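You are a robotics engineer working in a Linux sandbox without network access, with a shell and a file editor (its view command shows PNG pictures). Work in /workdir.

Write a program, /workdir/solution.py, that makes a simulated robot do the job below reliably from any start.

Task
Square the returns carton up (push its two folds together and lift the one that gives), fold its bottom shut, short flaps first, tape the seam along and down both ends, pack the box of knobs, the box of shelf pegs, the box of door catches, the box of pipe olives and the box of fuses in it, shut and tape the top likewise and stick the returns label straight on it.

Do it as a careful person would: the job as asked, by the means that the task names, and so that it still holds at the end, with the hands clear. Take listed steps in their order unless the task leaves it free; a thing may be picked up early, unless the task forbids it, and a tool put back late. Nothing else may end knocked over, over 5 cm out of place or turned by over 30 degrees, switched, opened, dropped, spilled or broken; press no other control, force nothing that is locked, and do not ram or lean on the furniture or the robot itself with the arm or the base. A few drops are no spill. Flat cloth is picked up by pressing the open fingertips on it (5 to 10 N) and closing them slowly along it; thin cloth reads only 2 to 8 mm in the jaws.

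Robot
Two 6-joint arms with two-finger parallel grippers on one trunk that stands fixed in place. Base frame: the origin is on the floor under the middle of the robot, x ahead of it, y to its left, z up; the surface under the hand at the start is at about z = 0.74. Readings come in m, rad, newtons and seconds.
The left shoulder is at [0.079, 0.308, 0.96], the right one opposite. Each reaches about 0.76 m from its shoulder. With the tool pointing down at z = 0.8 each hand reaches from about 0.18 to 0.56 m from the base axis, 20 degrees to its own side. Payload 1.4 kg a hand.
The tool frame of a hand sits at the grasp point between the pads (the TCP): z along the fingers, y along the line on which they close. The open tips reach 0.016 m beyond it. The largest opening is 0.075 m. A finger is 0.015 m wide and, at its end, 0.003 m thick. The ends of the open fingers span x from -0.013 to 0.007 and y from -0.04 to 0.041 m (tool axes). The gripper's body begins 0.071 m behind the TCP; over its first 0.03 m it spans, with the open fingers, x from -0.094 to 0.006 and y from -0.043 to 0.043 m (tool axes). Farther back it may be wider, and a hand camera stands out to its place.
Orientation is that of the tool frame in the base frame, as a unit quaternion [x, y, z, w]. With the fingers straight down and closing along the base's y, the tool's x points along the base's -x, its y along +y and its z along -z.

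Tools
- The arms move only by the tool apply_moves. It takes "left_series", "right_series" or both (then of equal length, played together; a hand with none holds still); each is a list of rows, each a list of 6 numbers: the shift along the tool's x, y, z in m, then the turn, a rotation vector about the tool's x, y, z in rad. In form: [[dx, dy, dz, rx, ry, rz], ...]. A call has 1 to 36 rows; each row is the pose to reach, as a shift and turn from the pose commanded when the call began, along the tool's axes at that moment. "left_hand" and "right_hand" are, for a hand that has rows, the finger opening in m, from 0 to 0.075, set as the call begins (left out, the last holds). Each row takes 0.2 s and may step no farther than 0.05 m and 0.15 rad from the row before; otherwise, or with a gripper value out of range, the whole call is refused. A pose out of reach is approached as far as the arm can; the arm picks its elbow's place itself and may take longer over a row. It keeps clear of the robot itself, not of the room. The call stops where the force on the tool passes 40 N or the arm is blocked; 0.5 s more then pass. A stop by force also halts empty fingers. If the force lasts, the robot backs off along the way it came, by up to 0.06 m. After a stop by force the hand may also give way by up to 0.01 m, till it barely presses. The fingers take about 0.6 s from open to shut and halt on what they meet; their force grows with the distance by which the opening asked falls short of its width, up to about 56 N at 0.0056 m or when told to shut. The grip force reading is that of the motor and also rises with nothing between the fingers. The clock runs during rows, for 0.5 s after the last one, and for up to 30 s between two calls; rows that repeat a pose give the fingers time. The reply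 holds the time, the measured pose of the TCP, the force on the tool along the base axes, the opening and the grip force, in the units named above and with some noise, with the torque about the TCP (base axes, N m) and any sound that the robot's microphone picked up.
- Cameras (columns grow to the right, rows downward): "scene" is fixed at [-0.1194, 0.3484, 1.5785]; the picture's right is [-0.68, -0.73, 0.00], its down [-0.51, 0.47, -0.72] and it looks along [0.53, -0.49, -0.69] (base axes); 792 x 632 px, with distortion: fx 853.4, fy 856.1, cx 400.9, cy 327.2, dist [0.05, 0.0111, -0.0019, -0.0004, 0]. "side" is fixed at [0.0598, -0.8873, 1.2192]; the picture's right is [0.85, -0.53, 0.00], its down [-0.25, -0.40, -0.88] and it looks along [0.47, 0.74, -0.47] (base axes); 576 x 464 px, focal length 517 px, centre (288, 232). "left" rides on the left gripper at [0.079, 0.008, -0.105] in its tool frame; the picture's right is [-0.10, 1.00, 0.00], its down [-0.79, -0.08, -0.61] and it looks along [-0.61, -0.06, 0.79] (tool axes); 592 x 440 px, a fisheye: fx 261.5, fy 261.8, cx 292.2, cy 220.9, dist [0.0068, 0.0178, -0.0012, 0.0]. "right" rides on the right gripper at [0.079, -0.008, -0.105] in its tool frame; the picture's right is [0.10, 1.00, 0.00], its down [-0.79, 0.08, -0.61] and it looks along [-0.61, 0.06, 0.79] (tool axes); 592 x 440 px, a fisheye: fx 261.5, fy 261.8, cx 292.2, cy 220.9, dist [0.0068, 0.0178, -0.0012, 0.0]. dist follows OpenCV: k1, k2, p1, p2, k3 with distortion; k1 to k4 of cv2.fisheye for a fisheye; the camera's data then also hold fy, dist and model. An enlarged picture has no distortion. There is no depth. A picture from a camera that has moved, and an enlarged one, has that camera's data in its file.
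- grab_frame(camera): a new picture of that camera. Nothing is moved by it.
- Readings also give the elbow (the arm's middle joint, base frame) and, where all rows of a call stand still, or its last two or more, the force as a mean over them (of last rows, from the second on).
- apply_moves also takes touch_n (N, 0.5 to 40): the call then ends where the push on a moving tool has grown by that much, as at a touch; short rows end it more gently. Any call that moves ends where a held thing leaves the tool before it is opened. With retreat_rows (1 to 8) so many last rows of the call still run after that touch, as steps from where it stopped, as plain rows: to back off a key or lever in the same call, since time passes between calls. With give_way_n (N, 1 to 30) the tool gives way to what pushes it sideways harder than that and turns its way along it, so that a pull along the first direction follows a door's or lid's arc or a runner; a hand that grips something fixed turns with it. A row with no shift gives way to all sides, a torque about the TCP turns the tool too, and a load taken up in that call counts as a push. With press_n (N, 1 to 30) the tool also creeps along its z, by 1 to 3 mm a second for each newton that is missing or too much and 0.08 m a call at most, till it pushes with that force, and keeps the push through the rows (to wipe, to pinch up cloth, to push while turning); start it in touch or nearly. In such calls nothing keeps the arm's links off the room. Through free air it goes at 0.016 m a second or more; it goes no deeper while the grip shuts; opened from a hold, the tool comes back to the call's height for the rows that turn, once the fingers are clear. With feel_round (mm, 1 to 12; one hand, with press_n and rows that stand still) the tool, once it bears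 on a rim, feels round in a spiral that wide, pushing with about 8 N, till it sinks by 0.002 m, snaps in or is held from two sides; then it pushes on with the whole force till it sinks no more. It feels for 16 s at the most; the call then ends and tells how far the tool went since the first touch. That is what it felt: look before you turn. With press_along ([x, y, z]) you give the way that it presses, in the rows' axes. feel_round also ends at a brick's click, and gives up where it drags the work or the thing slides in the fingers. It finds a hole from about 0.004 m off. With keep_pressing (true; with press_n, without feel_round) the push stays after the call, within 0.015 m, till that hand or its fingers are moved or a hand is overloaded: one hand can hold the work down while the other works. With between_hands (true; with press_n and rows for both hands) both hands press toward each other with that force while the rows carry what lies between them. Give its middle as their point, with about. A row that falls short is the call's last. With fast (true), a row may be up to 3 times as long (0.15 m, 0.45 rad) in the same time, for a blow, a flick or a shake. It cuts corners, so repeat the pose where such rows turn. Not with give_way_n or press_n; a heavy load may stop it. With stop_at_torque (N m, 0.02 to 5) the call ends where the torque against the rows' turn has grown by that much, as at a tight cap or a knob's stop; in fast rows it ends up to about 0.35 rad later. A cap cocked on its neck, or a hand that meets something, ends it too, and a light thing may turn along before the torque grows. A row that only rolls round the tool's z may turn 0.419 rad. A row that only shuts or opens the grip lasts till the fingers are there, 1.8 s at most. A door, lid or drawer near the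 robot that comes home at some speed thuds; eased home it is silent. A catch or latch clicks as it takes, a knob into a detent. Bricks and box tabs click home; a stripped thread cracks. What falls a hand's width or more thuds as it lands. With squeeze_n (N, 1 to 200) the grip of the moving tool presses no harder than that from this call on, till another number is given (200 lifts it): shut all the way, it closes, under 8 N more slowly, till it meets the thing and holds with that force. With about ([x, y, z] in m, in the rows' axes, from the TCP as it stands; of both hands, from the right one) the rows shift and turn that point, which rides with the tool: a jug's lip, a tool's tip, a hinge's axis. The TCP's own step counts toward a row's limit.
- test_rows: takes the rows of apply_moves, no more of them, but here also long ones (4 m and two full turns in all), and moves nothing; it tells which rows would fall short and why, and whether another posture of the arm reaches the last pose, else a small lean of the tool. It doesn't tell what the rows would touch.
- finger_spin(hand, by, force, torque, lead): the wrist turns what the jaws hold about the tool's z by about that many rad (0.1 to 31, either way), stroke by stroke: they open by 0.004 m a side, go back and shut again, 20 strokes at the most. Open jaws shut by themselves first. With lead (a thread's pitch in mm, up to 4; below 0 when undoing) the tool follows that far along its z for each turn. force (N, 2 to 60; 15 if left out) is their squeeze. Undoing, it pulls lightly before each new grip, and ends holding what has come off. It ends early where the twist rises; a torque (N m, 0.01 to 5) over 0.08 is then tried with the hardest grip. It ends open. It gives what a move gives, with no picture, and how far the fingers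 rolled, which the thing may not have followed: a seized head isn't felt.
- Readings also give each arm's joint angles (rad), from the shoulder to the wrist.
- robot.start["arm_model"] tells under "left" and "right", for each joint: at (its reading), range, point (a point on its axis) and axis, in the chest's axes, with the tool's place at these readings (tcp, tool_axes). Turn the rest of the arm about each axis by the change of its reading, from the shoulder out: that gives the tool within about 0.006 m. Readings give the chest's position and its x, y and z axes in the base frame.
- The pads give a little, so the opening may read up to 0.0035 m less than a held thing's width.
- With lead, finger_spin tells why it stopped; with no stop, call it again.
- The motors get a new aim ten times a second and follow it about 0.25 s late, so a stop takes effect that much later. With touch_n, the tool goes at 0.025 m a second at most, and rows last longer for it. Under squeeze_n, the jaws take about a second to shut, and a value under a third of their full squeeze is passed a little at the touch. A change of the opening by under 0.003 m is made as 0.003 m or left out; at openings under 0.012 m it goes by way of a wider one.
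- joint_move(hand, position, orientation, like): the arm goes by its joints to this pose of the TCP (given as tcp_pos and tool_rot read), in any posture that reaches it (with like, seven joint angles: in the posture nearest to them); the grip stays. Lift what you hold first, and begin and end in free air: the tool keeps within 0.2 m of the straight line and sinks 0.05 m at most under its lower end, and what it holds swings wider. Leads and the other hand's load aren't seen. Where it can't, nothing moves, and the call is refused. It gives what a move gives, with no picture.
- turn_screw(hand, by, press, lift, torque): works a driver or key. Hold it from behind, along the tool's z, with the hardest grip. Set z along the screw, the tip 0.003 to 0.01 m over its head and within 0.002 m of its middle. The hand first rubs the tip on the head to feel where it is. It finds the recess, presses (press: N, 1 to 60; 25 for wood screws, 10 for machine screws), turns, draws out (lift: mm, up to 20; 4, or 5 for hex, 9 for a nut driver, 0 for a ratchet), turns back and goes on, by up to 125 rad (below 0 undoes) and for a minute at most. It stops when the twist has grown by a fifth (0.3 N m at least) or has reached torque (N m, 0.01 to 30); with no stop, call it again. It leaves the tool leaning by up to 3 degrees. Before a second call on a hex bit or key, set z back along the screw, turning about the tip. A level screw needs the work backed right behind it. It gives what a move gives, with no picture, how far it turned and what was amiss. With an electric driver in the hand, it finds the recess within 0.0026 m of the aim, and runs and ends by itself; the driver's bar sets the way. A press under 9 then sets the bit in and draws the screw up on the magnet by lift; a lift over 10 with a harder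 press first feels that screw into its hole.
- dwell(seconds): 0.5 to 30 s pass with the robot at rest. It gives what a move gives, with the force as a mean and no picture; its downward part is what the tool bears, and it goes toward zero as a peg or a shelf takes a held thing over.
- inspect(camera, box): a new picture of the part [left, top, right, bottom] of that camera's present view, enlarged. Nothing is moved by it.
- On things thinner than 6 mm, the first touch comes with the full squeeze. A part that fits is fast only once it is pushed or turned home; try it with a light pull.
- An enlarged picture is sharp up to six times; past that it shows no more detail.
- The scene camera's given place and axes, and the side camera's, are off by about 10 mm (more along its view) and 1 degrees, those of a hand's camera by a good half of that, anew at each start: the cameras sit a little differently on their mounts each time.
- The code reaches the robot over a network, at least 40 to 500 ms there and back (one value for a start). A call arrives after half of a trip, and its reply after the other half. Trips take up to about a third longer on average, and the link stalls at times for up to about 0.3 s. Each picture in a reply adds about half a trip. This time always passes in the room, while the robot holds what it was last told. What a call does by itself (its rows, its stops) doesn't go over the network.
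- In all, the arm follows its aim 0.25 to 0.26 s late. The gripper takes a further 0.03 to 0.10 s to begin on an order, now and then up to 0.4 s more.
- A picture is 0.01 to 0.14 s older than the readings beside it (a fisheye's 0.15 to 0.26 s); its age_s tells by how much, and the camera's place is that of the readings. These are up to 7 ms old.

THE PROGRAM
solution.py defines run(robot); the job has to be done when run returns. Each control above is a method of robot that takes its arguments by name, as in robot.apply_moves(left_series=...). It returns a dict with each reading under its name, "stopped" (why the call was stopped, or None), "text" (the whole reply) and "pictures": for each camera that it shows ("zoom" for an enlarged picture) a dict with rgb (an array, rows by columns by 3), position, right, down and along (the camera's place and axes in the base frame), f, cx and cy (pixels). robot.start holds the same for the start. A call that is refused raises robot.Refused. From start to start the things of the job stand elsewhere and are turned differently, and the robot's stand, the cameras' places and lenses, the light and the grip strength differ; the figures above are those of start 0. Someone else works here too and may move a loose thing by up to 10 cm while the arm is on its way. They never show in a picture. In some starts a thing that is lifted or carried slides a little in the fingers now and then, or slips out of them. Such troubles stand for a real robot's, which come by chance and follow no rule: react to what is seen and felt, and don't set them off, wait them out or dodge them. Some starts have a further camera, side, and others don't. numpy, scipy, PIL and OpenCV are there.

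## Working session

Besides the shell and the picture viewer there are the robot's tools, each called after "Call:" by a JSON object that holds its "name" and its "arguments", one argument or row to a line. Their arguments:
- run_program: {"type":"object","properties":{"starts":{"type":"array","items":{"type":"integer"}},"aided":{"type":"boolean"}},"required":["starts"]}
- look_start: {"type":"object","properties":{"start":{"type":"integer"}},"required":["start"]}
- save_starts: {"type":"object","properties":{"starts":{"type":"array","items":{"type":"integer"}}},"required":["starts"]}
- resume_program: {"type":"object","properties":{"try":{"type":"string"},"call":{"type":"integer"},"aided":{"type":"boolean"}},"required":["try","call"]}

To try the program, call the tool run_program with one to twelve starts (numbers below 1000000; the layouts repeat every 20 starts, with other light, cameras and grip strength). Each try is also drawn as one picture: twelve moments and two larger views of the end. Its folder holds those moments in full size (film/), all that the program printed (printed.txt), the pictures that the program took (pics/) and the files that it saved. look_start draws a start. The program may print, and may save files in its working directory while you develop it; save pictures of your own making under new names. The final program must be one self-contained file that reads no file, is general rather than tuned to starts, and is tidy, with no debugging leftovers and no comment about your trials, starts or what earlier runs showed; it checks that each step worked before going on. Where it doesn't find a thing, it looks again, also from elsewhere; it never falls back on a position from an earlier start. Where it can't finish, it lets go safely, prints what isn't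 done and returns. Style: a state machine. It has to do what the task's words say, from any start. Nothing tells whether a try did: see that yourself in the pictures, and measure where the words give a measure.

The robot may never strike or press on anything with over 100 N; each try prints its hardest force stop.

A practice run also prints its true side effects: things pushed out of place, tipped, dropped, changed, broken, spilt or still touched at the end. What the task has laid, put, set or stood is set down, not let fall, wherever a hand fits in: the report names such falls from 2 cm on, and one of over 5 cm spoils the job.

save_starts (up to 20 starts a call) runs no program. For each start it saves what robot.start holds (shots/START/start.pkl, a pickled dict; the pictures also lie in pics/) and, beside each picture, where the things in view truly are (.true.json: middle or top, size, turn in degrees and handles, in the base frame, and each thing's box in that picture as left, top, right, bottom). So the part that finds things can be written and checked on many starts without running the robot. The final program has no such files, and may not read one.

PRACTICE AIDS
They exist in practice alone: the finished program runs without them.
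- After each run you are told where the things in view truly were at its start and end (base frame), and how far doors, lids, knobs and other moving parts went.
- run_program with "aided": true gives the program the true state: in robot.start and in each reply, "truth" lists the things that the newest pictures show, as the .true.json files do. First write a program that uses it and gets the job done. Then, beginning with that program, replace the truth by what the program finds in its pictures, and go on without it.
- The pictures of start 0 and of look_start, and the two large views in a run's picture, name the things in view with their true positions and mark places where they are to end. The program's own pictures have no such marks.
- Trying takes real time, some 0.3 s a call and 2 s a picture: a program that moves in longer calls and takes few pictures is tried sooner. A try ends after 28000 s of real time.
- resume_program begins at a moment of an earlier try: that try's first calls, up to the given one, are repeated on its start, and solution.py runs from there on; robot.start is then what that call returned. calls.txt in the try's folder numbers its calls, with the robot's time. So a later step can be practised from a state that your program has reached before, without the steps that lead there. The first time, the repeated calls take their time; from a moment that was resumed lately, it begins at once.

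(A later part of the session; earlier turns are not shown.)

```bash
cd /workdir && cat src/c_motion.py; cat src/h_survey.py
```

```text
# ----------------------------------------------------------------------------
# Moving the arms.
# ----------------------------------------------------------------------------
ROW_TIME, ROW_SHIFT, ROW_TURN, ROWS = 0.2, 0.049, 0.148, 36
SIDE = {"left": 1, "right": -1}
PARKED = {hand: pose((0.27, 0.5 * side, 1.0), aimed(0.75 * side, 0.35)) for hand, side in SIDE.items()}


class Slipped(Trouble):
    """A held thing has left the fingers."""


class Blocked(Trouble):
    """An arm can't follow its command."""


class Crowded(Trouble):
    """The robot would stop a move, since it takes an arm too near itself or the other one."""


class Path:
    """Poses for a tool, and how it is to push in each: with a force at a point of the tool, and a twist."""

    def __init__(self, poses, force=NOWHERE, point=TIP, twist=NOWHERE):
        self.poses = np.reshape(poses, (-1, 4, 4))
        force = np.broadcast_to(force, (len(self.poses), 3))
        self.wrench = np.hstack([force, twist + np.cross(along(self.poses, point), force)])


class Arm:
    """One arm: where it is, where it is meant to be, and what it holds."""

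    def __init__(self, hand, reply):
        self.hand = hand
        self.linkage = AS_READ[hand]
        self.read(reply)
        self.rest()
        self.let_go()

    def read(self, reply):
        R = Rotation.from_quat(reply[self.hand + "_tool_rot"]).as_matrix()
        self.reported = pose(reply[self.hand + "_tcp_pos"], R)
        self.readings = AS_READ[self.hand].inverse(self.reported)[0]
        self.angles = reply[self.hand + "_joint angles"]
        self.width = reply[self.hand + "_gripper_width"]

    def rest(self):
        """Takes the present posture for the one that is commanded."""
        self.meant = self.sent = self.readings
        self.wrench, self.trend, self.trim = np.zeros((3, 6))

    def relax(self):
        """Drops what was added to the commands to make up for friction."""
        self.trim = np.zeros(6)

    def take(self, weight, middle, balls=NO_BALLS):
        self.weight, self.middle, self.held = weight, middle, balls

    def let_go(self):
        self.take(0.0, NOWHERE)

    @property
    def joints(self):
        """The readings, less what the joints give under the present load."""
        return self.readings - self.linkage.give * (self.sent - self.readings)

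    @property
    def now(self):
        return self.linkage.forward(self.joints)

    @property
    def goal(self):
        return self.linkage.forward(self.meant)

    def balls(self, Q=None, width=None):
        return self.linkage.balls(self.joints if Q is None else Q, self.width if width is None else width, self.held)

    def bearing(self, poses, wrench):
        """The postures for some poses, and those to command so that the soft joints hold them under load."""
        Q = self.linkage.inverse(poses)[0]
        load = np.concatenate(np.broadcast_arrays(Z, np.cross(along(poses, self.middle), Z)), -1) * self.weight
        return Q, Q + self.linkage.torques(Q, wrench + load) * (1 + self.linkage.give) / STIFFNESS

    def strain(self, poses, loaded):
        """How far commanded postures lie ahead of their poses, as a share of what an arm bears for long."""
        distance, angle = gap(self.linkage.forward(loaded), poses)
        return np.maximum(distance / 0.12, angle / 0.42)

    def commands(self, poses, wrench, brief=False):
        """The postures to command for a row of poses, each joint led by as much as friction holds it back."""
        (Q, loaded), trends = self.bearing(poses, wrench), []
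        if not brief:
            loaded = Q + times(1 / np.maximum(self.strain(poses, loaded), 1), loaded - Q)
        for step in np.diff(np.vstack([self.meant, Q]), axis=0):
            self.trend = np.clip(self.trend + step / 0.006, -1, 1)
            trends.append(self.trend)
        self.meant, self.wrench = Q[-1], wrench[-1]
        return np.clip(loaded + FRICTION_LAG * trends + self.trim, JOINT_LOW, JOINT_HIGH)


class Motion:
    """Plans free ways for the two arms, and turns poses in the base frame into rows."""

    def __init__(self, robot):
        self.robot = robot
        self.arms = {hand: Arm(hand, robot.start) for hand in HANDS}
        self.room = dict(FIXTURES)
        self.heard = []

    def read(self, reply):
        for arm in self.arms.values():
            arm.read(reply)
        self.heard += [sound.strip() for sound in str(reply.get("heard") or "").split(",") if sound]
        self.reply = reply  # DEV
        return reply

    def blocks(self, but=()):
        return [b for name, blocks in self.room.items() if name not in but for b in blocks]

    def rate(self, hand, poses, width=0.0, but=(), solid=(), held=NO_BALLS, wrench=None, **exempt):
        """How well an arm can take each row of poses: about its least gap, in m, or below zero.
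        A stretched elbow rates low, since the force readings run wild there."""
        arm = self.arms[hand]
        Q, spare = arm.linkage.inverse(poses)
        if wrench is not None:
            loaded = arm.bearing(poses, wrench)[1]
            spare = np.minimum(spare, 0.05 + np.minimum(loaded - JOINT_LOW, JOINT_HIGH - loaded).min(-1))
        spare = np.atleast_1d(spare.min(-1))
        score, reached = spare - 1, spare > 0.04
        if reached.any():
            Q = Q.reshape(-1, *Q.shape[-2:])[reached]
            gaps = gaps_of(arm.linkage.balls(Q, width, held), [*self.blocks(but), *solid], **exempt)
            gaps = np.minimum(gaps, 0.0025 + 0.07 * np.maximum(Q[..., 2] - STRETCHED, 0))
            score[reached] = np.minimum(gaps.min(-1), 0.08 * spare[reached])
        return score

    def move(self, paths, speed=0.1, turn=0.7, grip=None, hold=0, brief=False, **options):
        """Takes each hand of paths through its poses, all in step, and sets the grips that are named."""
        paths = {hand: path if isinstance(path, Path) else Path(path) for hand, path in paths.items()}
        count = max([len(path.poses) for path in paths.values()] + [1])
        ways, lengths = {}, np.zeros(count)
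        for hand in {*paths, *(grip or ())}:
            arm = self.arms[hand]
            poses, wrench = arm.goal[None], arm.wrench[None]
            if hand in paths:
                poses, wrench = np.concatenate([poses, paths[hand].poses]), np.vstack([wrench, paths[hand].wrench])
            index = np.minimum(np.arange(count + 1), len(poses) - 1)
            ways[hand] = poses[index], wrench[index]
            told = arm.linkage.forward(arm.bearing(*ways[hand])[1])
            distance, angle = gap(told[:-1], told[1:])
            lengths = np.max([lengths, distance / (speed * ROW_TIME), angle / (turn * ROW_TIME)], 0)
        marks = np.concatenate([[0], np.cumsum(lengths + 1e-6)])
        stops = [0] + [marks[i + 1] for i in range(count) if i == count - 1 or lengths[i:i + 2].max() > 1]
        rows = np.concatenate([np.linspace(a, b, math.ceil(b - a) + 1)[1:] for a, b in zip(stops, stops[1:])])
        place = np.interp(np.pad(rows, (0, hold), "edge"), marks, np.arange(count + 1))
        i = np.minimum(place.astype(int), count - 1)
        s = place - i
        self.send({hand: self.arms[hand].commands(between(poses[i], poses[i + 1], s),
                                                  wrench[i] + times(s, wrench[i + 1] - wrench[i]), brief)
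                   for hand, (poses, wrench) in ways.items()}, grip, **options)

    def send(self, postures, grip=None, tested=False, **options):
        """Plays rows of postures, with more of them between those that lie too far apart."""
        postures = {hand: np.vstack([self.arms[hand].sent, Q]) for hand, Q in postures.items()}
        while True:
            poses = {hand: AS_READ[hand].forward(Q) for hand, Q in postures.items()}
            steps = [np.maximum(*np.divide(gap(T[:-1], T[1:]), [[ROW_SHIFT], [ROW_TURN]])) for T in poses.values()]
            long = np.flatnonzero(np.max(steps, 0) > 1)
            if not len(long):
                break
            postures = {hand: np.insert(Q, long + 1, (Q[long] + Q[long + 1]) / 2, 0) for hand, Q in postures.items()}
        call = {hand + "_hand": float(np.clip(width, 0, OPEN)) for hand, width in (grip or {}).items()}
        first = 0
        while first < len(steps[0]):
            rows = {hand: inv(T[first]) @ T[first + 1:first + 1 + ROWS] for hand, T in poses.items()}
            wide = np.max([gap(S, pose())[1] for S in rows.values()], 0) > 2.6
            n = int(np.argmax(wide)) if wide.any() else len(wide)
            series = {hand + "_series": np.hstack([origin(S), rotvec(S[:, :3, :3])])[:n].round(6).tolist() for hand, S in rows.items()}
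            if tested and any("fall short" in key for key in self.robot.test_rows(**series)):
                note("!!! crowded", self.robot.test_rows(**series)["text"][:200])  # DEV
                for arm in map(self.arms.get, postures):
                    arm.meant, arm.wrench = arm.joints, np.zeros(6)
                raise Crowded("the arms are in each other's way")
            reply = self.read(self.robot.apply_moves(**series, **call, **options))
            first, call = first + n, {}
            for hand, Q in postures.items():
                self.arms[hand].sent = Q[first]
            self.trace(postures, first == len(steps[0]))  # DEV
            self.check(reply, postures)

    def check(self, reply, hands):
        """Raises Trouble if a call was cut short, with the commanded poses known again."""
        short = [key for key in reply if key.startswith(("left hand", "right hand"))]
        if not reply["stopped"] and not short:
            return
        for hand in sorted(HANDS, key=lambda hand: hand in hands):
            self.anchor(self.arms[hand])
        why = reply["stopped"] or short[0]
        if "robot's body" in reply["text"]:
            self.room["robot"] = [(T, half + 0.01) for T, half in self.room["robot"]]
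        raise (Slipped if "left the tool" in why else Blocked if "blocked" in why else Trouble)(why.split(";")[0])

    def anchor(self, arm):
        """Commands an arm to stay where it is, with what it holds."""
        arm.rest()
        Q, loaded = arm.bearing(arm.goal, arm.wrench)
        arm.sent = arm.readings + loaded - Q
        T = AS_READ[arm.hand].forward(arm.sent)
        try:
            self.read(self.robot.joint_move(hand=arm.hand, position=origin(T).tolist(), like=arm.angles,
                                            orientation=Rotation.from_matrix(T[:3, :3]).as_quat().tolist()))
        except self.robot.Refused:
            arm.rest()

    def grip(self, widths, hold=2, **options):
        self.move({}, grip=widths, hold=hold, **options)

    def off_course(self, hand):
        arm = self.arms[hand]
        return origin(arm.now) - origin(arm.goal)

    def settle(self, *hands, within=0.002):
        """Takes up what the joints' friction has left of the way to the poses that are meant.
        A hand that is farther off has met something, and is left as it is. An arm that reaches far out sways,
        and is given time to come to rest."""
        for most in (0.014, 0.022, 0.022):
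            swaying, postures = {hand: [self.arms[hand].sent] * 2 for hand in hands if self.arms[hand].meant[2] < SWAYING}, {}
            if swaying:
                self.send(swaying)
            for arm in map(self.arms.get, hands):
                distance, angle = gap(arm.now, arm.goal)
                if within < max(distance, 0.1 * angle) < most:
                    left = np.clip(arm.linkage.step(arm.meant, nudge_between(arm.now, arm.goal)), -0.06, 0.06)
                    trend = np.where(np.abs(left) > 0.002, np.sign(left), arm.trend)
                    arm.trim = arm.trim + np.where(trend * arm.trend > 0, left, 0)
                    arm.trend = trend
                    postures[arm.hand] = arm.commands(arm.goal[None], arm.wrench[None]).repeat(2, 0)
            if not postures:
                return
            self.send(postures)
            hands, within = list(postures), 1.4 * within

    def way(self, hand, T, width, other, margin, wary=0.0):
        """Postures along a free way to a pose, with the other arm in the posture given, if any; or None.
        A wary way keeps so much farther from that arm."""
        arm, solid = self.arms[hand], self.blocks()
        partner = (vec(0, 0, -9)[None], vec(0.0)) if other is None else self.arms[OTHER[hand]].balls(other)
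        goal = np.clip(arm.linkage.inverse(T)[0], JOINT_LOW, JOINT_HIGH)
        if gaps_of(arm.balls(goal, width), [], other=partner) < 0.002:
            return None

        def gaps(Q):
            """Besides the gaps: the wrist stays ahead of the shoulder, and the elbow bent."""
            out = dot(arm.linkage.chain(Q)[0][..., 4, :] - SHOULDER[hand], heading(Q[..., 0]))
            balls = arm.balls(Q, width)
            bent = np.minimum(out - 0.03, 0.1 * (Q[..., 2] - STRETCHED))
            return np.stack([np.minimum(gaps_of(balls, solid), bent), off_balls(*balls, *partner) - wary], -1)

        return route(arm.meant, goal, gaps, margin)

    def ways(self, goals, widths, margin, wary=0.0):
        """A free way for each hand, if they go one after the other; or None."""
        orders = [list(goals), list(goals)[::-1]][:len(goals)]
        for order, margin in [(order, m) for m in (margin, margin / 2, margin / 5) for order in orders]:
            ways, other = {}, self.arms[OTHER[order[0]]].joints
            for hand in order:
                ways[hand] = self.way(hand, goals[hand], widths[hand], other, margin, wary)
                if ways[hand] is None:
                    break
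                other = ways[hand][-1]
            else:
                return ways
        for hand in goals: note("  no way", hand, origin(self.arms[hand].now).round(2), origin(goals[hand]).round(2), "other", origin(self.arms[OTHER[hand]].now).round(2), [(n, round(float(gaps_of(self.arms[hand].balls(Q, widths[hand]), b)), 3)) for Q in (self.arms[hand].meant, self.arms[hand].linkage.inverse(goals[hand])[0]) for n, b in self.room.items() if gaps_of(self.arms[hand].balls(Q, widths[hand]), b) < 0.01], [round(float(gaps_of(self.arms[hand].balls(Q, widths[hand]), [], other=self.arms[OTHER[hand]].balls())), 3) for Q in (self.arms[hand].meant, self.arms[hand].linkage.inverse(goals[hand])[0])])  # DEV
        return None

    def travel(self, goals, grip=None, margin=0.025):
        """Goes to poses through free air, round whatever is in the way."""
        grip = grip or {}
        widths = {hand: max(self.arms[hand].width, grip.get(hand, 0)) for hand in goals}
        for wary in (0, 0.015, 0.03, 0.05):
            ways = self.ways(goals, widths, margin, wary)
            if ways is None and len(goals) == 2 and goals is not PARKED:
                self.travel(PARKED)
                ways = self.ways(goals, widths, margin, wary)
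            if ways is None:
                break
            with contextlib.suppress(Crowded):
                return self.follow(ways, widths, grip, margin + 2 * wary)
        raise Trouble("an arm finds no free way")

    def follow(self, ways, widths, grip, margin):
        """Takes the arms along free ways: both at once where they keep a margin between them, else in turn."""
        turns = [{hand: Q} for hand, Q in ways.items()]
        if len(ways) == 2:
            count = max(map(len, ways.values()))
            both = {hand: ndimage.zoom(Q, (count / len(Q), 1), order=1, mode="nearest") for hand, Q in ways.items()}
            left, right = (self.arms[hand].balls(both[hand], widths[hand]) for hand in HANDS)
            if off_balls(*left, *right).min() > margin:
                turns = [both]
        for postures in turns:
            for hand in postures:
                self.arms[hand].relax()
            self.move({hand: self.arms[hand].linkage.forward(Q) for hand, Q in postures.items()}, 0.23, 0.68,
                      {hand: grip[hand] for hand in postures if hand in grip}, hold=1, tested=True)

    def calls(self):  # DEV
        return getattr(self.robot, "_n", 1) - 1 + getattr(self, "base", 0)  # DEV

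    def trace(self, hands, last):  # DEV
        reply = self.reply  # DEV
        s = f"[{self.calls()}] t={reply['time_s']:.1f}"  # DEV
        for h in sorted(hands):  # DEV
            arm = self.arms[h]  # DEV
            e = (origin(arm.now) - origin(arm.goal)) * 1000 * last  # DEV
            a = deg(gap(arm.now, arm.goal)[1]) * last  # DEV
            s += f" {h[0]} p={(origin(arm.now) * 1000).round().astype(int).tolist()} e={e.round().astype(int).tolist()} a={a:.0f}{' q=%.2f/%.2f' % (arm.readings[2], arm.sent[2]) if arm.readings[2] < 0.85 else ''} F={np.round(reply[h + '_force']).astype(int).tolist()} w={arm.width * 1000:.0f}{'/%.0f' % reply[h + '_gripper_force'] if reply[h + '_gripper_force'] > 3 and arm.width > 0.0009 else ''}".replace(", ", ",")  # DEV
        s += "".join(f" | {k}: {v}" for k, v in reply.items() if v and not k.startswith(("left_", "right_", "chest", "text", "time_s", "pictures", "truth", "arm_model", "stops so", "stopped in")) and "joints allow" not in k)  # DEV
        note("   ", s[:300])  # DEV


# ----------------------------------------------------------------------------
# The survey: the flat carton shows the arms' errors, then everything else is found.
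# ----------------------------------------------------------------------------
GUN, LABEL = "tape gun", "label"
WORK_AREA, TABLE_WIDTH = ((0.1, 0.9), (-1.1, 0.6)), 1.18


def rise(profile):
    return np.correlate(np.pad(profile, 8, "edge"), np.sign(np.arange(-8, 9)), "valid")


class Surveying(Bench):
    def survey(self):
        self.room = {**FIXTURES, "unseen": [block(pose((0.7, 0, TABLE)), 1.1, 3, 0.2), block(pose((0.9, 0, 1)), 0.56, 3, 0.6)]}
        views = [self.find_flat_carton()]
        views += self.calibrate()
        views += self.overview(vec(0.58, 0.05, TABLE), vec(0.52, -0.56, TABLE))
        views += self.overview(vec(0.38, 0.16, TABLE), vec(0.42, -0.64, TABLE))
        views += [self.eyes.take(name) for name in self.eyes.fixed]
        for view in views[-len(self.eyes.fixed):]:
            if not self.learn_from(view) and view.camera == "scene" and len(Outline(view, self.carton).uv) > 60:
                raise Moved("the carton has moved")
        self.dump(views)  # DEV
        self.eyes.pin()
        del self.room["unseen"]
        self.eyes.balance([self.eyes.aligned(view) for view in views])
        self.find_table(views)
        self.find_things(views)

    def find_flat_carton(self):
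        for _ in range(2):
            view = self.eyes.take("scene")
            fits = []
            for guess in search([view], flat_carton(0.45, -0.25, -SHUT), 0.26, rad(np.arange(-49, 50, 3.5))):
                self.eyes.expect(guess, carton_doubt(0.03, 0.04, 0.003, dict.fromkeys(range(4), 0.01)))
                fits.append((self.eyes.fit([view], starts=(24, 4, 1)), guess))
            fit, guess = max(fits, key=lambda pair: pair[0].evidence)
            self.show("flat", [view], fit)  # DEV
            if fit.share > 0.65 and fit.count > 50:
                self.eyes.believe(fit)
                return view
            self.travel(PARKED)
        raise Trouble("the carton isn't seen")

    def learn_from(self, view, least=0.62):
        fit = self.eyes.fit([view], starts=(100, 10, 1))
        self.show("learn", [view], fit)  # DEV
        good = fit.count > 45 and fit.share > least
        if good:
            self.eyes.believe(fit)
        return good

    def calibrate(self):
        """Looks at the carton from the postures that tell most of the arms' errors."""
        views, learnt = [], dict.fromkeys(HANDS, 0)
        for turn in range(9):
            goals = {}
            for hand in HANDS[::1 if turn % 2 else -1]:
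                target = origin(self.carton.T) + 0.05 * SIDE[hand] * Y
                other = self.swept(OTHER[hand], goals[OTHER[hand]], OPEN) if goals else None
                goals[hand] = self.vantage(hand, target, other, (0.27, 0.35, 0.43), lambda Q, T: (
                    (0.5 if turn else 0.05) * self.eyes.gains(hand, Q)
                    + 20 * np.minimum(SIDE[hand] * (origin(T)[:, 1] - target[1]) - 0.02, 0)))
            self.travel(goals)
            self.robot.dwell(seconds=0.5)
            for hand in HANDS:
                views.append(self.eyes.take(hand))
                learnt[hand] += self.learn_from(views[-1], 0.62 if learnt[hand] > 1 else 0.74)
            if min(learnt.values()) >= 5:
                return views
        raise Trouble("the hands' cameras don't make out the carton")

    def overview(self, *targets):
        """A view of a point from each hand."""
        left = self.vantage("left", targets[0], None, (0.34, 0.42), downward)
        right = self.vantage("right", targets[1], self.swept("left", left, OPEN), (0.34, 0.42), downward)
        self.travel({"left": left, "right": right})
        views = [self.eyes.take(hand) for hand in HANDS]
        for view in views:
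            self.learn_from(view)
        return views

    def find_table(self, views):
        """Finds the table's front edge and its ends, and the card that stands on it."""
        P = ground(*WORK_AREA, TABLE, 0.005)
        xs, ys = P[:, 0, 0], P[0, :, 1]
        wood = mosaic(views, P, WOOD)
        middle = origin(self.carton.T)
        front = xs[np.argmax(rise(wood[:, np.abs(ys - middle[1]) < 0.45].mean(1)) * (xs < middle[0] - 0.02))]
        rises = rise(np.percentile(wood[(xs > front + 0.02) & (xs < front + 0.35)], 75, axis=0))
        left = ys[np.argmax((np.interp(ys - TABLE_WIDTH, ys, rises) - rises) * (ys > middle[1] + 0.35))]
        self.table = (front, 0.9), (left - TABLE_WIDTH, left)
        parts, _ = ndimage.label((mosaic(views, P, WHITE) > 0.55) & (P[..., 0] > middle[0] + 0.1)
                                 & (np.abs(P[..., 1] - middle[1]) < 0.4))
        card = parts == 1 + np.argmax(np.bincount(parts.ravel(), minlength=2)[1:])
        wide = np.flatnonzero(card.sum(0) > 2)
        if len(wide) > 20:
            x, y = xs[card[:, wide].argmax(0)], ys[wide]
            half = len(y) // 3
            slope = np.median((x[half:] - x[:-half]) / (y[half:] - y[:-half]))
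            y = y[np.abs(x - slope * y - np.median(x - slope * y)) < 0.02][[0, -1]].mean(), np.median(x - slope * y)
            foot = lying(y[1] + slope * y[0], y[0], TABLE, -math.atan(slope))
            self.room["card"] = [block(foot @ pose(R=rot(Y, rad(12))) @ pose((0.1, 0, 0.16)), 0.2, 0.46, 0.36)]
            note("card", origin(foot).round(3), deg(-math.atan(slope)).round())  # DEV
        note("table", np.round(self.table, 3).tolist())  # DEV

    def find_things(self, views):
        middle, doubtful = origin(self.carton.T), []
        (front, back), (right, left) = self.table
        wanted = [(GUN, Gun(), (right, middle[1] - 0.1)), (LABEL, Label(), (middle[1] + 0.2, left))]
        for name, thing, across in wanted + [(name, Box(name), (middle[1], left)) for name in BOXES]:
            found, merit = self.eyes.locate([thing], views, (front, back), across, self.blocks((*FIXTURES, "carton")))
            self.show("locate " + name, views, self.eyes.last)  # DEV
            self.things[name] = thing.placed(shifted(thing.T, vec(middle[0], np.mean(across), 0)))
            if found:
                self.enter(name, found)
            if merit < SURE:
                doubtful.append(name)
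        for name in doubtful:
            self.find(name)

    def enter(self, name, thing):
        if name == LABEL and axis(thing.T, 0)[0] < 0:
            thing = thing.placed(thing.T @ pose(R=rot(Z, math.pi)))
        super().enter(name, thing)
```

```bash
cd /workdir && cat tmp/e_turn.py; diff bak/src_092/k_tape.py bak/src_093/k_tape.py; diff bak/src_092/g_bench.py bak/src_093/g_bench.py; diff bak/src_092/h_survey.py bak/src_093/h_survey.py; cat tmp/ug.py
```

```text
def EXPERIMENT(self):
    global SWINGING
    SWINGING = (14, 10, 20)[dev_start() % 3]
    self.survey()
    self.bottom_site, self.top_site = self.choose_site(BOTTOM_SITES, 0.16), self.choose_site(TOP_SITES, 0.1)
    self.state = State.STOW
    def look():
        g = self.things[GUN]
        self.face("right", corners(g.blocks()), Z, 0.95)
        v = self.eyes.take("right"); note("TRUTH", [t for n, t in self.eyes.truth.items() if "gun" in n], "believed", g.upturned, at(g.T, HANDLE).round(3), deg(yaw_of(axis(g.T, 0))))
        self.confirm(GUN, "right")
    for goal in (True, False, True, False):
        for k in range(6):
            if self.things[GUN].upturned == goal: break
            try: self.turn_gun()
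            except self.mishaps as t:
                note("!!! TROUBLE", t, __import__("traceback").format_exc()[-300:]); self.tries[self.state] += 1; self.back_off()
        self.checkpoint()
        try: look()
        except self.mishaps as t: note("!!! look", t)
    self.stow_gun()
20a21,26
> # To be turned over, the gun is held so far along its handle with so light a squeeze, and lifted by so much.
> # The hand then comes down on this arc to where the gun is to lie.
> PIVOT, SWINGING, HANGING = -0.24, 14, 0.232
> SPANS, ANY_TURN = (0, 0.1, 0.2, 0.3), rad(np.arange(-180, 180, 20))
> ARC = vec((0.29, 0.29, 0.24, 0.188, 0.11, 0.048, 0.01, 0, 0), 0, (HANGING, 0.214, 0.216, 0.211, 0.178, 0.118, 0.043, 0.012, 0))
> 
50c56
<         """Draws the gun by a fingertip behind the boss of its hub, so that its handle comes nearer to a goal."""
---
>         """Draws the gun by a fingertip, so that its handle comes nearer to a goal."""
52c58
<         hub, way = at(gun.T, HUB + 0.026 * Z), at(goal, HANDLE) - at(gun.T, HANDLE)
---
>         hub, way = at(gun.T, gun.crown), at(goal, HANDLE) - at(gun.T, HANDLE)
56c62
<         start, pull = tip_at(hub - 0.022 * ahead, aimed(yaw_of(hub - SHOULDER["right"]) + turn, lean)), times(far, ahead)
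---
>         start, pull = tip_at(hub - gun.boss * ahead, aimed(yaw_of(hub - SHOULDER["right"]) + turn, lean)), times(far, ahead)
66c72
<         _, start, end = shifted(poses[k], at(self.things[GUN].T, HUB) - at(gun.T, HUB))
---
>         _, start, end = shifted(poses[k], at(self.things[GUN].T, gun.crown) - hub)
119c125,180
<     def gun_places(self, reach, turns):
---
>     def swings(self, places, side, spans):
>         """For the gun lying at each of some places, the best poses of the hand on the pivot of its handle and with
>         the gun hanging from that, some way toward the roller; and how well the hand can take both."""
>         lean, span = choices(rad(np.arange(-70, 71, 14)), spans)
>         low = places[:, None] @ handle_grip(PIVOT, rad([-22, -10, 0, 10, 22, 34, 46]), side)
>         high = places[:, None] @ shifted(handle_grip(PIVOT, lean, side), vec(span, 0, HANGING))[:, 0]
>         rooms = (self.rate_handle(low.reshape(-1, 1, 4, 4)).reshape(low.shape[:2]),
>                  self.rate("right", high.reshape(-1, 1, 4, 4), 0.02, [GUN]).reshape(high.shape[:2]))
>         low, high = (T[np.arange(len(T)), room.argmax(1)] for T, room in zip((low, high), rooms))
>         return low, high, np.minimum(*(room.max(1) for room in rooms))
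> 
>     def plan_turn(self, turned):
>         """The grip, the hand's way up and over, its way down, and the place where the gun is then to lie; or None."""
>         gun, linkage, plans = self.things[GUN], self.arms["right"].linkage, []
>         places, far = self.gun_places(turned, 0.22, ANY_TURN)
>         for side in (1, -1):
>             (start,), (top,), (lift,) = self.swings(gun.T[None], side, SPANS)
>             if lift < 0.004 or not len(places):
>                 continue
>             ends, tops, room = self.swings(places, -side, ARC[0, 0])
>             score = np.minimum(room, min(lift, 0.014)) - 0.05 * far + self.whim(len(far))
>             for k in [k for k in np.argsort(-score) if room[k] > 0.004][:60]:
>                 across = linkage.forward(joint_line(*linkage.inverse(chained(top, tops[k]))[0], 0.15))
>                 way = chained(between(raised(start, 0.04), top, vec(0, 0.3, 0.6)), across)
>                 arc = pose(origin(ends[k]) + along(places[k], ARC), between(ends[k], tops[k], ARC[:, 2] / HANGING)[:, :3, :3])
>                 hanging = origin(across)[:, None] - times(vec(0.12, 0.18, 0.24), Z)
>                 if (self.rate("right", chained(way, arc[:-2])[None], 0.02, [GUN])[0] > 0.003
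>                         and origin(across)[:, 2].min() > TABLE + HANGING + 0.01 and np.abs(axis(across, 1)[:, 2]).max() < 0.35
>                         and off_blocks(hanging, self.blocks((*FIXTURES, GUN))).min() > 0.07):
>                     plans.append((score[k], inv(gun.T) @ start, way, arc, places[k]))
>                     break
>         return max(plans, key=lambda plan: plan[0])[1:] if plans else None
> 
>     def turn_gun(self):
>         """Turns the gun over. In a light grip on its handle it swings down as it is lifted; then it is stood on
>         its roller and laid down the other way. If that can't be done where it lies, it is shifted."""
>         gun, arm = self.things[GUN], self.arms["right"]
>         turned = gun.postures()[not gun.upturned]
>         plan = self.plan_turn(turned)
>         if not plan:
>             places, far = self.gun_places(gun, 0.22, ANY_TURN)
>             room = self.swings(places, -1, SPANS)[2]
>             return self.shift_gun(places[room > 0.008], (np.minimum(room, 0.018) - 0.1 * far)[room > 0.008])
>         grip, way, arc, place = plan
>         note("  turn gun to", origin(place).round(3), deg(yaw_of(axis(place, 0))).round(), axis(grip, 2).round(2), axis(grip, 0).round(2), origin(way[3]).round(2), axis(way[3], 2).round(2), axis(arc[0], 2).round(2), axis(arc[-1], 2).round(2), len(way), np.abs(axis(way, 1)[:, 2]).max().round(2))  # DEV
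>         self.approach("right", chained(over(gun.T @ grip, 0.07), way, arc), HANDLE_OPENING)
>         self.grasp("right", GUN, grip, HANDLE_OPENING, squeeze=SWINGING)
>         arm.take(0.8 * gun.weight, NOWHERE)
>         self.move({"right": way}, turn=0.5, hold=2)
>         self.check_hold("right")
>         arm.let_go()
>         self.move({"right": arc[1:-1]}, speed=0.08)
>         self.things[GUN], self.holding["right"] = turned, (GUN, inv(place) @ arc[-1], arm.width)
>         self.leave("right", place, HANDLE_OPENING)
> 
>     def gun_places(self, gun, reach, turns, also=()):
125,126c186
<         zone = [block(site, LENGTH + 0.3, WIDTH + 0.15, 0.3) for site in (self.bottom_site, self.top_site) if reach > 0.03]
<         free = self.room_at(self.things[GUN], places, [GUN], zone) > 0.015
---
>         free = self.room_at(gun, places, [GUN], also) > 0.015
131c191,192
<         places, far = self.gun_places(0.22, rad(np.arange(0, 101, 10)))
---
>         zone = [block(site, LENGTH + 0.3, WIDTH + 0.15, 0.3) for site in (self.bottom_site, self.top_site)]
>         places, far = self.gun_places(Gun(), 0.22, rad(np.arange(0, 101, 10)), zone)
142,143c203,206
<         for _ in range(6):
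<             if self.rate_handle(self.things[GUN].T @ WORKING_GRIP[None, None])[0] < 0.004:
---
>         for _ in range(8):
>             if self.things[GUN].upturned:
>                 self.turn_gun()
>             elif self.rate_handle(self.things[GUN].T @ WORKING_GRIP[None, None])[0] < 0.004:
145c208,210
<         self.pick("right", GUN, WORKING_GRIP, HANDLE_OPENING)
---
>             else:
>                 return self.pick("right", GUN, WORKING_GRIP, HANDLE_OPENING)
>         raise Trouble("the gun doesn't lie ready to hand")
153c218
<         for _ in range(6):
---
>         for _ in range(8):
155c220,225
<             if distance < 0.026 and angle < rad(14):
---
>             if self.things[GUN].upturned:
>                 self.turn_gun()
>             elif distance > 0.026 or angle > rad(14):
>                 places, far = self.gun_places(Gun(), 0.014, rad([-8, -4, 0, 4, 8]))
>                 self.shift_gun(places, -0.6 * far)
>             else:
157,158d226
<             places, far = self.gun_places(0.014, rad([-8, -4, 0, 4, 8]))
<             self.shift_gun(places, -0.6 * far)
import sys;sys.path.insert(0,'/workdir')
from rv import *
import json
def pairs(run,start,call,lo,hi):
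    """(job, [fixed..., right]) for the find looks among picture numbers lo..hi"""
    job,views,_=see(run,start,call);v0=[v for v in views if v.camera=='right'][0];d=rundir(run,start)
    fs=sorted(glob.glob(d+'/pics/*.png'),key=lambda f:int(os.path.basename(f).split('_')[0]));out=[]
    def mk(f,cam):
        p=json.load(open(f[:-3]+'json'));p['rgb']=cv2.imread(f)[:,:,::-1].copy();v=View(p,cam);v.tone-=job.eyes.casts.get(cam,0);v.name=os.path.basename(f);return v
    for i,f in enumerate(fs):
        n=int(os.path.basename(f).split('_')[0])
        if lo<=n<=hi and f.endswith('right.png') and (fs[i-1].endswith('scene.png') or fs[i-1].endswith('side.png')):
            V=[mk(g,g.split('_')[-1][:-4]) for g in fs[i-2:i+1] if g==f or g.endswith(('scene.png','side.png'))]
            r=V[-1];r.mounted=v0.mounted;Q=AS_READ['right'].inverse(r.given@inv(r.mounted))[0]
            for v in V:
                v.arms=dict(v0.arms);v.arms['right']=(Q,v0.arms['right'][1],NO_BALLS);job.eyes.aligned(v)
            out.append(V)
    return job,out
def drawn(fit,views,others=()):
    ims=[]
    for v in views:
        match=[T for T in fit.cameras if gap(T,v.T)[0]<0.06 and gap(T,v.T)[1]<0.25] if hasattr(fit,'cameras') else [v.T]
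        if not match: continue
        T0,v.T=v.T,match[0];O=Outline(v,getattr(fit,'thing',fit),others,spacing=4);v.T=T0
        if not len(O.uv): continue
        c=O.uv.mean(0);h=max(np.ptp(O.uv,axis=0).max()*0.65,40);s=400/(2*h)
        im=cv2.warpAffine(v.rgb,np.array([[s,0,200-s*c[0]],[0,s,200-s*c[1]]]),(400,400),flags=cv2.INTER_CUBIC)
        for p,k in zip((O.uv-c)*s+200,O.met()): cv2.circle(im,tuple((p*16).astype(int).tolist()),20,(0,255,0) if k>0.3 else (255,0,255),-1,cv2.LINE_AA,4)
        ims.append(im)
    return ims
```

```bash
cd /workdir && cat src/e_sight.py; grep -n "def locate" -A48 src/f_eyes.py; grep -n "def refine" -A25 src/f_eyes.py
```

```text
# ----------------------------------------------------------------------------
# Pictures, and the outlines of things in them.
# ----------------------------------------------------------------------------
TONES = np.array([[1 / 3, 1, 0.5], [1 / 3, -1, 0.5], [1 / 3, 0, -1]], np.float32)
EDGES = [(a, b, sa, sb) for a, b in ((0, 1), (1, 2), (0, 2)) for sa in (-1, 1) for sb in (-1, 1)]


def screened(eye, P, blocks, slack=0.003):
    """Which points lie behind one of some blocks, as seen from an eye or from one eye each."""
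    far = norm(P - eye)
    out = np.zeros(far.shape, bool)
    for T, half in blocks:
        start, way = (eye - origin(T)) @ T[:3, :3], unit(P - eye) @ T[:3, :3] + 1e-12
        a, b = (-half - start) / way, (half - start) / way
        enter, leave = np.minimum(a, b).max(-1), np.maximum(a, b).min(-1)
        out |= (enter + 2e-4 < leave) & (enter > 0) & (enter < far - slack)
    return out


def behind(eye, P, middles, radii):
    """Which points lie behind one of some balls, as an eye sees them."""
    to = middles - eye
    ahead = to @ unit(P - eye).T
    return ((ahead > 0) & (ahead < norm(P - eye)) & (ahead ** 2 > (dot(to, to) - radii ** 2)[..., None])).any(-2)


class View:
    """A picture and its camera. Its tones are brightness, redness and yellowness, as logarithms; the last two
    give a colour's hue and strength."""

    def __init__(self, picture, camera):
        self.camera = camera
        R = np.column_stack([picture[key] for key in ("right", "down", "along")])
        self.T = self.given = pose(picture["position"], Rotation.from_matrix(R).as_matrix())
        self.f = vec(picture["f"], picture.get("fy", picture["f"]))
        self.centre = vec(picture["cx"], picture["cy"])
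        self.fisheye = picture.get("model") == "fisheye"
        self.dist = np.array(picture.get("dist", np.zeros(5)), float)
        self.size = vec(*picture["rgb"].shape[1::-1])
        self.tone = np.log(cv2.GaussianBlur(picture["rgb"].astype(np.float32), (0, 0), 0.7) + 8) @ TONES
        self.screen = NO_BALLS
        self.rgb = picture["rgb"]  # DEV

    def project(self, P):
        x, y, z = np.moveaxis((P - origin(self.T)) @ self.T[:3, :3], -1, 0)
        k = self.dist
        if self.fisheye:
            r = np.hypot(x, y) + 1e-12
            t = np.arctan2(r, z)
            s = t * (1 + t * t * (k[0] + t * t * (k[1] + t * t * (k[2] + t * t * k[3])))) / r
            a, b = x * s, y * s
        else:
            a, b = x / np.maximum(z, 1e-3), y / np.maximum(z, 1e-3)
            r2 = np.minimum(a * a + b * b, 1.5)
            s = 1 + r2 * (k[0] + r2 * (k[1] + r2 * k[4]))
            a, b = a * s + 2 * k[2] * a * b + k[3] * (r2 + 2 * a * a), b * s + k[2] * (r2 + 2 * b * b) + 2 * k[3] * a * b
        return np.stack([a, b], -1) * self.f + self.centre

    def inside(self, uv, margin=3):
        ok = (uv > margin).all(-1) & (uv < self.size - 1 - margin).all(-1)
        if self.fisheye:
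            ok &= norm(uv - self.centre) < self.size[0] / 2 - 8 - margin
        return ok

    def read(self, uv):
        """The tones at some places."""
        flat = np.ascontiguousarray(uv.reshape(-1, 2), np.float32)
        rows = np.resize(flat, (len(flat) // 1000 + 1, 1000, 2))
        out = cv2.remap(self.tone, rows, None, cv2.INTER_LINEAR, borderMode=cv2.BORDER_REPLICATE)
        return out.reshape(-1, 3)[:len(flat)].reshape(*uv.shape[:-1], 3)

    def hidden(self, P, blocks=()):
        """Which points lie behind the robot or behind one of some blocks."""
        return behind(origin(self.T), P, self.screen[:, :3], self.screen[:, 3]) | screened(origin(self.T), P, blocks)

    def sample(self, P, blocks=()):
        """The tones at some points, and which of those are in sight."""
        uv = self.project(P)
        return self.read(uv), self.inside(uv) & ~self.hidden(P.reshape(-1, 3), blocks).reshape(P.shape[:-1])

    def ridges(self, reach):
        """For eight directions, how much more of an edge lies within some pixels of each place than is usual there."""
        smooth = cv2.GaussianBlur(self.tone, (0, 0), 1.0)
        gx, gy = (cv2.Sobel(smooth, cv2.CV_32F, k, 1 - k) / 8 for k in (1, 0))
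        xx, xy, yy = (cv2.GaussianBlur(dot(a, b), (0, 0), 1.5) for a, b in ((gx, gx), (gx, gy), (gy, gy)))
        out = []
        for angle in np.arange(8) * math.pi / 4:
            across = np.maximum(0, (xx - yy) * math.cos(angle) + 2 * xy * math.sin(angle) - 0.6 * (xx + yy))
            near = cv2.dilate(across / (0.4 * (xx + yy) + 1e-4), np.ones((2 * reach + 1,) * 2))
            out.append(near - cv2.blur(near, (8 * reach + 1,) * 2))
        return np.array(out)


def rim(half, eye, step):
    """Points of a drum's rim on the end that faces an eye, with the ways along the rim and into the drum."""
    out = heading(np.linspace(0, 2 * math.pi, max(12, int(6.3 * half[0] / step)), endpoint=False))
    return out * half[0] + Z * half[2] * np.sign(eye[2]), np.cross(Z, out), -out


def contour(half, eye, step, seamless):
    """Points of a block's outline as an eye sees it, with the ways along the outline and into the block."""
    found = []
    for a, b, sa, sb in EDGES:
        c = 3 - a - b
        n = int(2 * half[c] / step + 0.3)
        if (sa * eye[a] > half[a]) != (sb * eye[b] > half[b]) and half[c] > 0.004 \
                and not seamless[2 * a + (sa > 0)] and not seamless[2 * b + (sb > 0)]:
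            edge = np.zeros((3, n, 3))
            edge[0, :, a], edge[0, :, b], edge[1, :, c] = sa * half[a], sb * half[b], 1
            edge[2] = -edge[0] / math.hypot(half[a], half[b])
            edge[0, :, c] = ((np.arange(n) + 0.5) * 2 / max(n, 1) - 1) * half[c]
            found.append(edge)
    return np.concatenate(found + [np.zeros((3, 0, 3))], 1)


class Outline:
    """Points on the edges of a thing that a camera sees, with the normals that point off the thing."""

    def __init__(self, view, thing, others=(), spacing=9):
        blocks, seamless, found = thing.blocks(), thing.seamless(), []
        for i, (T, half) in enumerate(blocks):
            eye = (origin(view.T) - origin(T)) @ T[:3, :3]
            step = min(max(0.004, spacing * norm(eye) / min(view.f[0], 1000)), half.max() / 3)
            found.append(rim(half, eye, step) if i in thing.round else contour(half, eye, step, seamless[i]))
        part = np.concatenate([np.full(len(edges[0]), i) for i, edges in enumerate(found)])
        local, ahead, inward = (np.concatenate(v) for v in zip(*found))
        T = np.array([T for T, _ in blocks])[part]
        P = at(T, local)
        uv = view.project(P)
        normal = unit(view.project(P + 1e-3 * along(T, ahead)) - uv)[:, ::-1] * (1, -1)
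        normal = times(-np.sign(dot(view.project(P + 1e-3 * along(T, inward)) - uv, normal) + 1e-12), normal)
        solid = [b for i, b in enumerate(blocks) if i not in thing.round]
        keep = view.inside(uv) & ~view.hidden(P, [*solid, *others])
        self.view, self.thing = view, thing
        self.part, self.local, self.P, self.uv, self.normal = (v[keep] for v in (part, local, P, uv, normal))
        self.scale = view.f[0] / norm(self.P - origin(view.T))
        self.blur = np.hypot(0.6, 0.0008 * self.scale)

    def slopes(self, changes):
        """How many pixels each point moves off the thing as the camera is nudged, and as the thing's parts change."""
        g = columns(*(dot(self.view.project(self.P + 1e-5 * e) - self.uv, self.normal) / 1e-5 for e in (X, Y, Z)))
        camera = -np.hstack([g, np.cross(self.P - origin(self.view.T), g)])
        return camera, dot(at(changes[:, self.part], self.local), g).T

    def steps(self, reach):
        """For each point, the likeliest steps in the picture across its edge: how far off they lie and their weights."""
        pitch = np.maximum(0.7, 0.0005 * self.scale)
        n = int(np.clip(np.max(reach / pitch, initial=0), 6, 90)) + 6
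        across = np.arange(-n, n + 1) * pitch[:, None]
        line = self.uv[:, None] + across[..., None] * self.normal[:, None]
        tangent = self.normal[:, ::-1] * (1, -1) * pitch[:, None]
        tones = np.mean([self.view.read(line + k * tangent[:, None]) for k in (-5, -2.5, 0, 2.5, 5)], 0)
        slope = norm(ndimage.gaussian_filter1d(tones, 1.1, axis=1, order=1) * (1, 1.5, 1.5))
        low, mid, high = slope[:, 5:-7], slope[:, 6:-6], slope[:, 7:-5]
        place = across[:, 6:-6] + pitch[:, None] * np.clip((high - low) / (2 * (2 * mid - low - high) + 1e-9), -0.5, 0.5)
        beside = ndimage.uniform_filter1d(tones, 3, axis=1)
        weight = (mid > low) & (mid >= high) & self.view.inside(line[:, 6:-6])
        weight = weight * mid ** 2 / (mid ** 2 + 0.014 ** 2)
        weight = weight * self.thing.likeness(beside[:, 2:-10], beside[:, 10:-2], self.part[:, None])
        best = np.argsort(-weight, axis=1)[:, :6]
        return np.take_along_axis(place, best, 1), np.take_along_axis(weight, best, 1)

    def tones(self):
        """For each point, the tones on the way from it to the thing's middle, and the one just outside it."""
        inward = self.view.project(origin(self.thing.T)) - self.uv
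        inner = self.view.read(self.uv[:, None] + inward[:, None] * vec(0.12, 0.25, 0.45, 0.7)[:, None])
        return inner, self.view.read(self.uv + times(2 + 0.003 * self.scale, self.normal))

    def met(self, slack=1.0):
        """How well each point lies on a step in the picture."""
        place, weight = self.steps(3 * slack * self.blur)
        return (weight * np.exp(-0.5 * (place / (1.3 * slack * self.blur[:, None])) ** 2)).max(1)


def evidence(met):
    """How much some points of an outline speak for it (above zero) or against it."""
    return float(np.log((met + 0.1) / 0.35).sum())


def consensus(J, place, weight, blur, mean, cov, starts):
    """The change that brings most points of an outline onto steps in the pictures, from several first guesses.
    Also gives what the pictures tell of that change, as an information matrix."""
    values, vectors = np.linalg.eigh(cov)
    root = (vectors * np.sqrt(np.maximum(values, 0)))[:, values > 1e-12]
    A, base = J @ root, J @ mean
    n = root.shape[1]
    z = np.random.default_rng(0).normal(size=(starts, n)) * np.linspace(0.3, 1.5, starts)[:, None]
    z[0] = np.linalg.lstsq(root, -mean, rcond=None)[0]
    spread = norm(A) * (0.5 if starts > 1 else 0)
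    pairs = (A[:, :, None] * A[:, None, :]).reshape(len(A), n * n)
    for width in (1, 0.7, 0.5, 0.35, 0.25, 0.17, 0.1, 0.05, 0, 0, 0, 0):
        sigma = np.hypot(1.3 * blur, width * spread)
        off = (place - (z @ A.T + base)[..., None]) / sigma[:, None]
        met = weight * np.exp(-0.5 * np.minimum(off * off, 50))
        share = met / (met.sum(2, keepdims=True) + 0.08)
        trust = 0.25 * share.sum(2) / sigma ** 2
        aim = dot(share, place) / (share.sum(2) + 1e-9) - base
        z = np.linalg.solve((trust @ pairs).reshape(-1, n, n) + np.eye(n), ((trust * aim) @ A)[..., None])[..., 0]
        if width == 0.17 and starts > 24:
            z = z[np.argsort(0.5 * dot(z, z) - 0.25 * np.log(1 + met.max(2) / 0.08).sum(1))[:starts // 2]]
    k = int(np.argmax(0.25 * np.log(1 + met.max(2) / 0.08).sum(1) - 0.5 * dot(z, z)))
    return mean + root @ z[k], (J.T * trust[k]) @ J


class Fit:
    """A thing fitted to its outlines in some views. The covariance is that of six nudges for each view's camera
    and then of the thing's own changes."""

    def __init__(self, views, thing, cov, others=(), starts=(40, 8, 1), first=None):
        cameras, n = [view.T for view in views], 6 * len(views)
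        self.change = np.zeros(len(cov)) if first is None else np.concatenate([np.zeros(n), first])
        for count, share in zip(starts + (0,), (1, 0.4, 0.1, 0)[-len(starts) - 1:]):
            self.thing = thing.moved(self.change[n:])
            for i, view in enumerate(views):
                view.T = nudged(cameras[i], self.change[6 * i:])
            outlines = [Outline(view, self.thing, others) for view in views]
            if not count:
                break
            parts = np.array([[T for T, _ in thing.moved(self.change[n:] + 1e-5 * e).blocks()]
                              for e in np.eye(len(cov) - n + 1, len(cov) - n)])
            rows = []
            for i, outline in enumerate(outlines):
                J = np.zeros((len(outline.uv), len(cov)))
                J[:, 6 * i:6 * i + 6], J[:, n:] = outline.slopes((parts[:-1] - parts[-1]) / 1e-5)
                rows.append((J, *outline.steps(3 * share * np.sqrt(dot(J @ cov, J))), outline.blur))
            step, self.information = consensus(*map(np.concatenate, zip(*rows)), -self.change, cov, count)
            self.change = self.change + step
        self.met = [outline.met() for outline in outlines]
        self.part = np.concatenate([outline.part for outline in outlines])
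        self.count = len(self.part)
        self.share = float((np.concatenate(self.met) > 0.3).sum() / max(self.count, 1))
        self.outlines = outlines
        self.merit = thing.merit(self) if self.count >= 12 else 0.0
        self.evidence = evidence(np.concatenate(self.met))
        self.cameras = [view.T for view in views]
        for view, T in zip(views, cameras):
            view.T = T


def search(views, thing, reach, turns, count=5):
    """The likeliest few places for a thing within some reach of where it is, turned about the vertical."""
    line = np.arange(-reach, reach + 1e-6, 0.01)
    shifts = np.hstack([*choices(line, line), np.zeros((len(line) ** 2, 1))])
    score = np.zeros((len(turns), len(shifts)))
    for view in views:
        ridges = view.ridges(int(np.clip(0.008 * view.f[0] / norm(origin(view.T) - origin(thing.T)), 3, 12)))
        screen, view.screen = view.screen, NO_BALLS
        for k, turn in enumerate(turns):
            outline = Outline(view, thing.placed(nudged(thing.T, vec(0, 0, 0, 0, 0, turn))), spacing=24)
            uv = view.project(outline.P + shifts[:, None])
            way = np.round(yaw_of(outline.normal) * 8 / math.pi).astype(int) % 8
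            u, v = np.moveaxis(np.clip(uv, 0, view.size - 1).astype(int), -1, 0)
            score[k] += (ridges[way, v, u] * view.inside(uv)).sum(1)
        view.screen = screen
    cube = score.reshape(len(turns), len(line), len(line))
    peaks = np.flatnonzero(cube == ndimage.maximum_filter(cube, 3))
    best = zip(*np.unravel_index(peaks[np.argsort(-score.flat[peaks])[:count]], score.shape))
    return [thing.placed(nudged(thing.T, np.append(shifts[i], (0, 0, turns[k])))) for k, i in best]
194:    def locate(self, postures, views, x_range, y_range, others):
195-        """A thing found in one of its postures, of which the first is the likely one, or None; and how sure that is."""
196-        best, merit = None, 0.46
197-        for thing in postures:
198-            fits = self.candidates(thing, views, x_range, y_range, others)
199-            if fits:
200-                guess = max(fits, key=lambda fit: (fit.merit - 0.3) * math.sqrt(fit.count)).thing
201-                fit = max((self.refine(guess.placed(guess.T @ pose(guess.heart, rot(Z, turn)) @ pose(-guess.heart)), views,
202-                                       doubt(0.004, 0.1), others, starts=(16, 1)) for turn in (0, -0.35, 0.35)),
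203-                          key=lambda fit: fit.merit)
204-                if fit.merit > (merit + 0.04 if thing is postures[0] else max(merit + 0.08, 0.76)):
205-                    best, merit = thing.placed(level(fit.thing.T, origin(thing.T)[2])), fit.merit
206-                    self.last = fit  # DEV
207-            if merit > 0.88:
208-                break
209-        if not best: self.last = None  # DEV
210-        return best, merit
158:    def refine(self, thing, views, sigma, others=(), least=0.4, **options):
159-        """A thing other than the carton, fitted to the views that show it best."""
160-        P = corners(thing.blocks())
161-        rays = np.array([origin(view.T) for view in views]) - P.mean(0)
162-        worth = np.array([view.sample(P, others)[1].mean() ** 3 * math.sqrt(view.f[0]) for view in views])
163-        worth *= (0.3 + np.abs(unit(rays)[:, 2])) / norm(rays)
164-        views = [views[i] for i in np.argsort(-worth)[:3] if worth[i] >= least * worth.max()]
165-        play = [HAND_PLAY * (0.4 if view.camera in HANDS else 1) for view in views]
166-        return Fit(views, thing, np.diag(np.concatenate([*play, sigma]) ** 2), others, **options)
167-
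168-    def candidates(self, thing, views, x_range, y_range, others):
169-        """Fits of a thing where its colour shows within some bounds, at its height and turned any way."""
170-        step, z = 0.005, origin(thing.T)[2]
171-        P = ground(x_range, y_range, z, step)
172-        shown = mosaic(views, P, thing.colour, others, 3)
173-        blobs = ndimage.gaussian_filter(shown, 0.018 / step) - ndimage.gaussian_filter(shown, 0.06 / step)
174-        peaks = np.flatnonzero((blobs == ndimage.maximum_filter(blobs, 13)) & (blobs > max(0.01, 0.3 * blobs.max())))
175-        centred = thing.placed(pose(-thing.heart))
176-        body = np.concatenate([at(T, np.hstack(choices(*[np.linspace(-0.9, 0.9, 6)] * 2, [0])) * half)
177-                               for T, half in centred.blocks()[:2]])
178-        line = np.arange(-8, 9) * step
179-        dx, dy, yaw = choices(line, line, np.arange(0, thing.period, rad(10)))
180-        cells = np.moveaxis(at(lying(dx, dy, 0, yaw), body)[..., :2] / step + 50, -1, 0)
181-        fits = []
182-        for x, y, _ in P.reshape(-1, 3)[peaks[np.argsort(-blobs.flat[peaks])[:3]]]:
183-            patch = np.array([ground((x - 0.25, x + 0.25), (y - 0.25, y + 0.25), z + k * thing.size[2], step) for k in (-0.4, 0.4)])
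```

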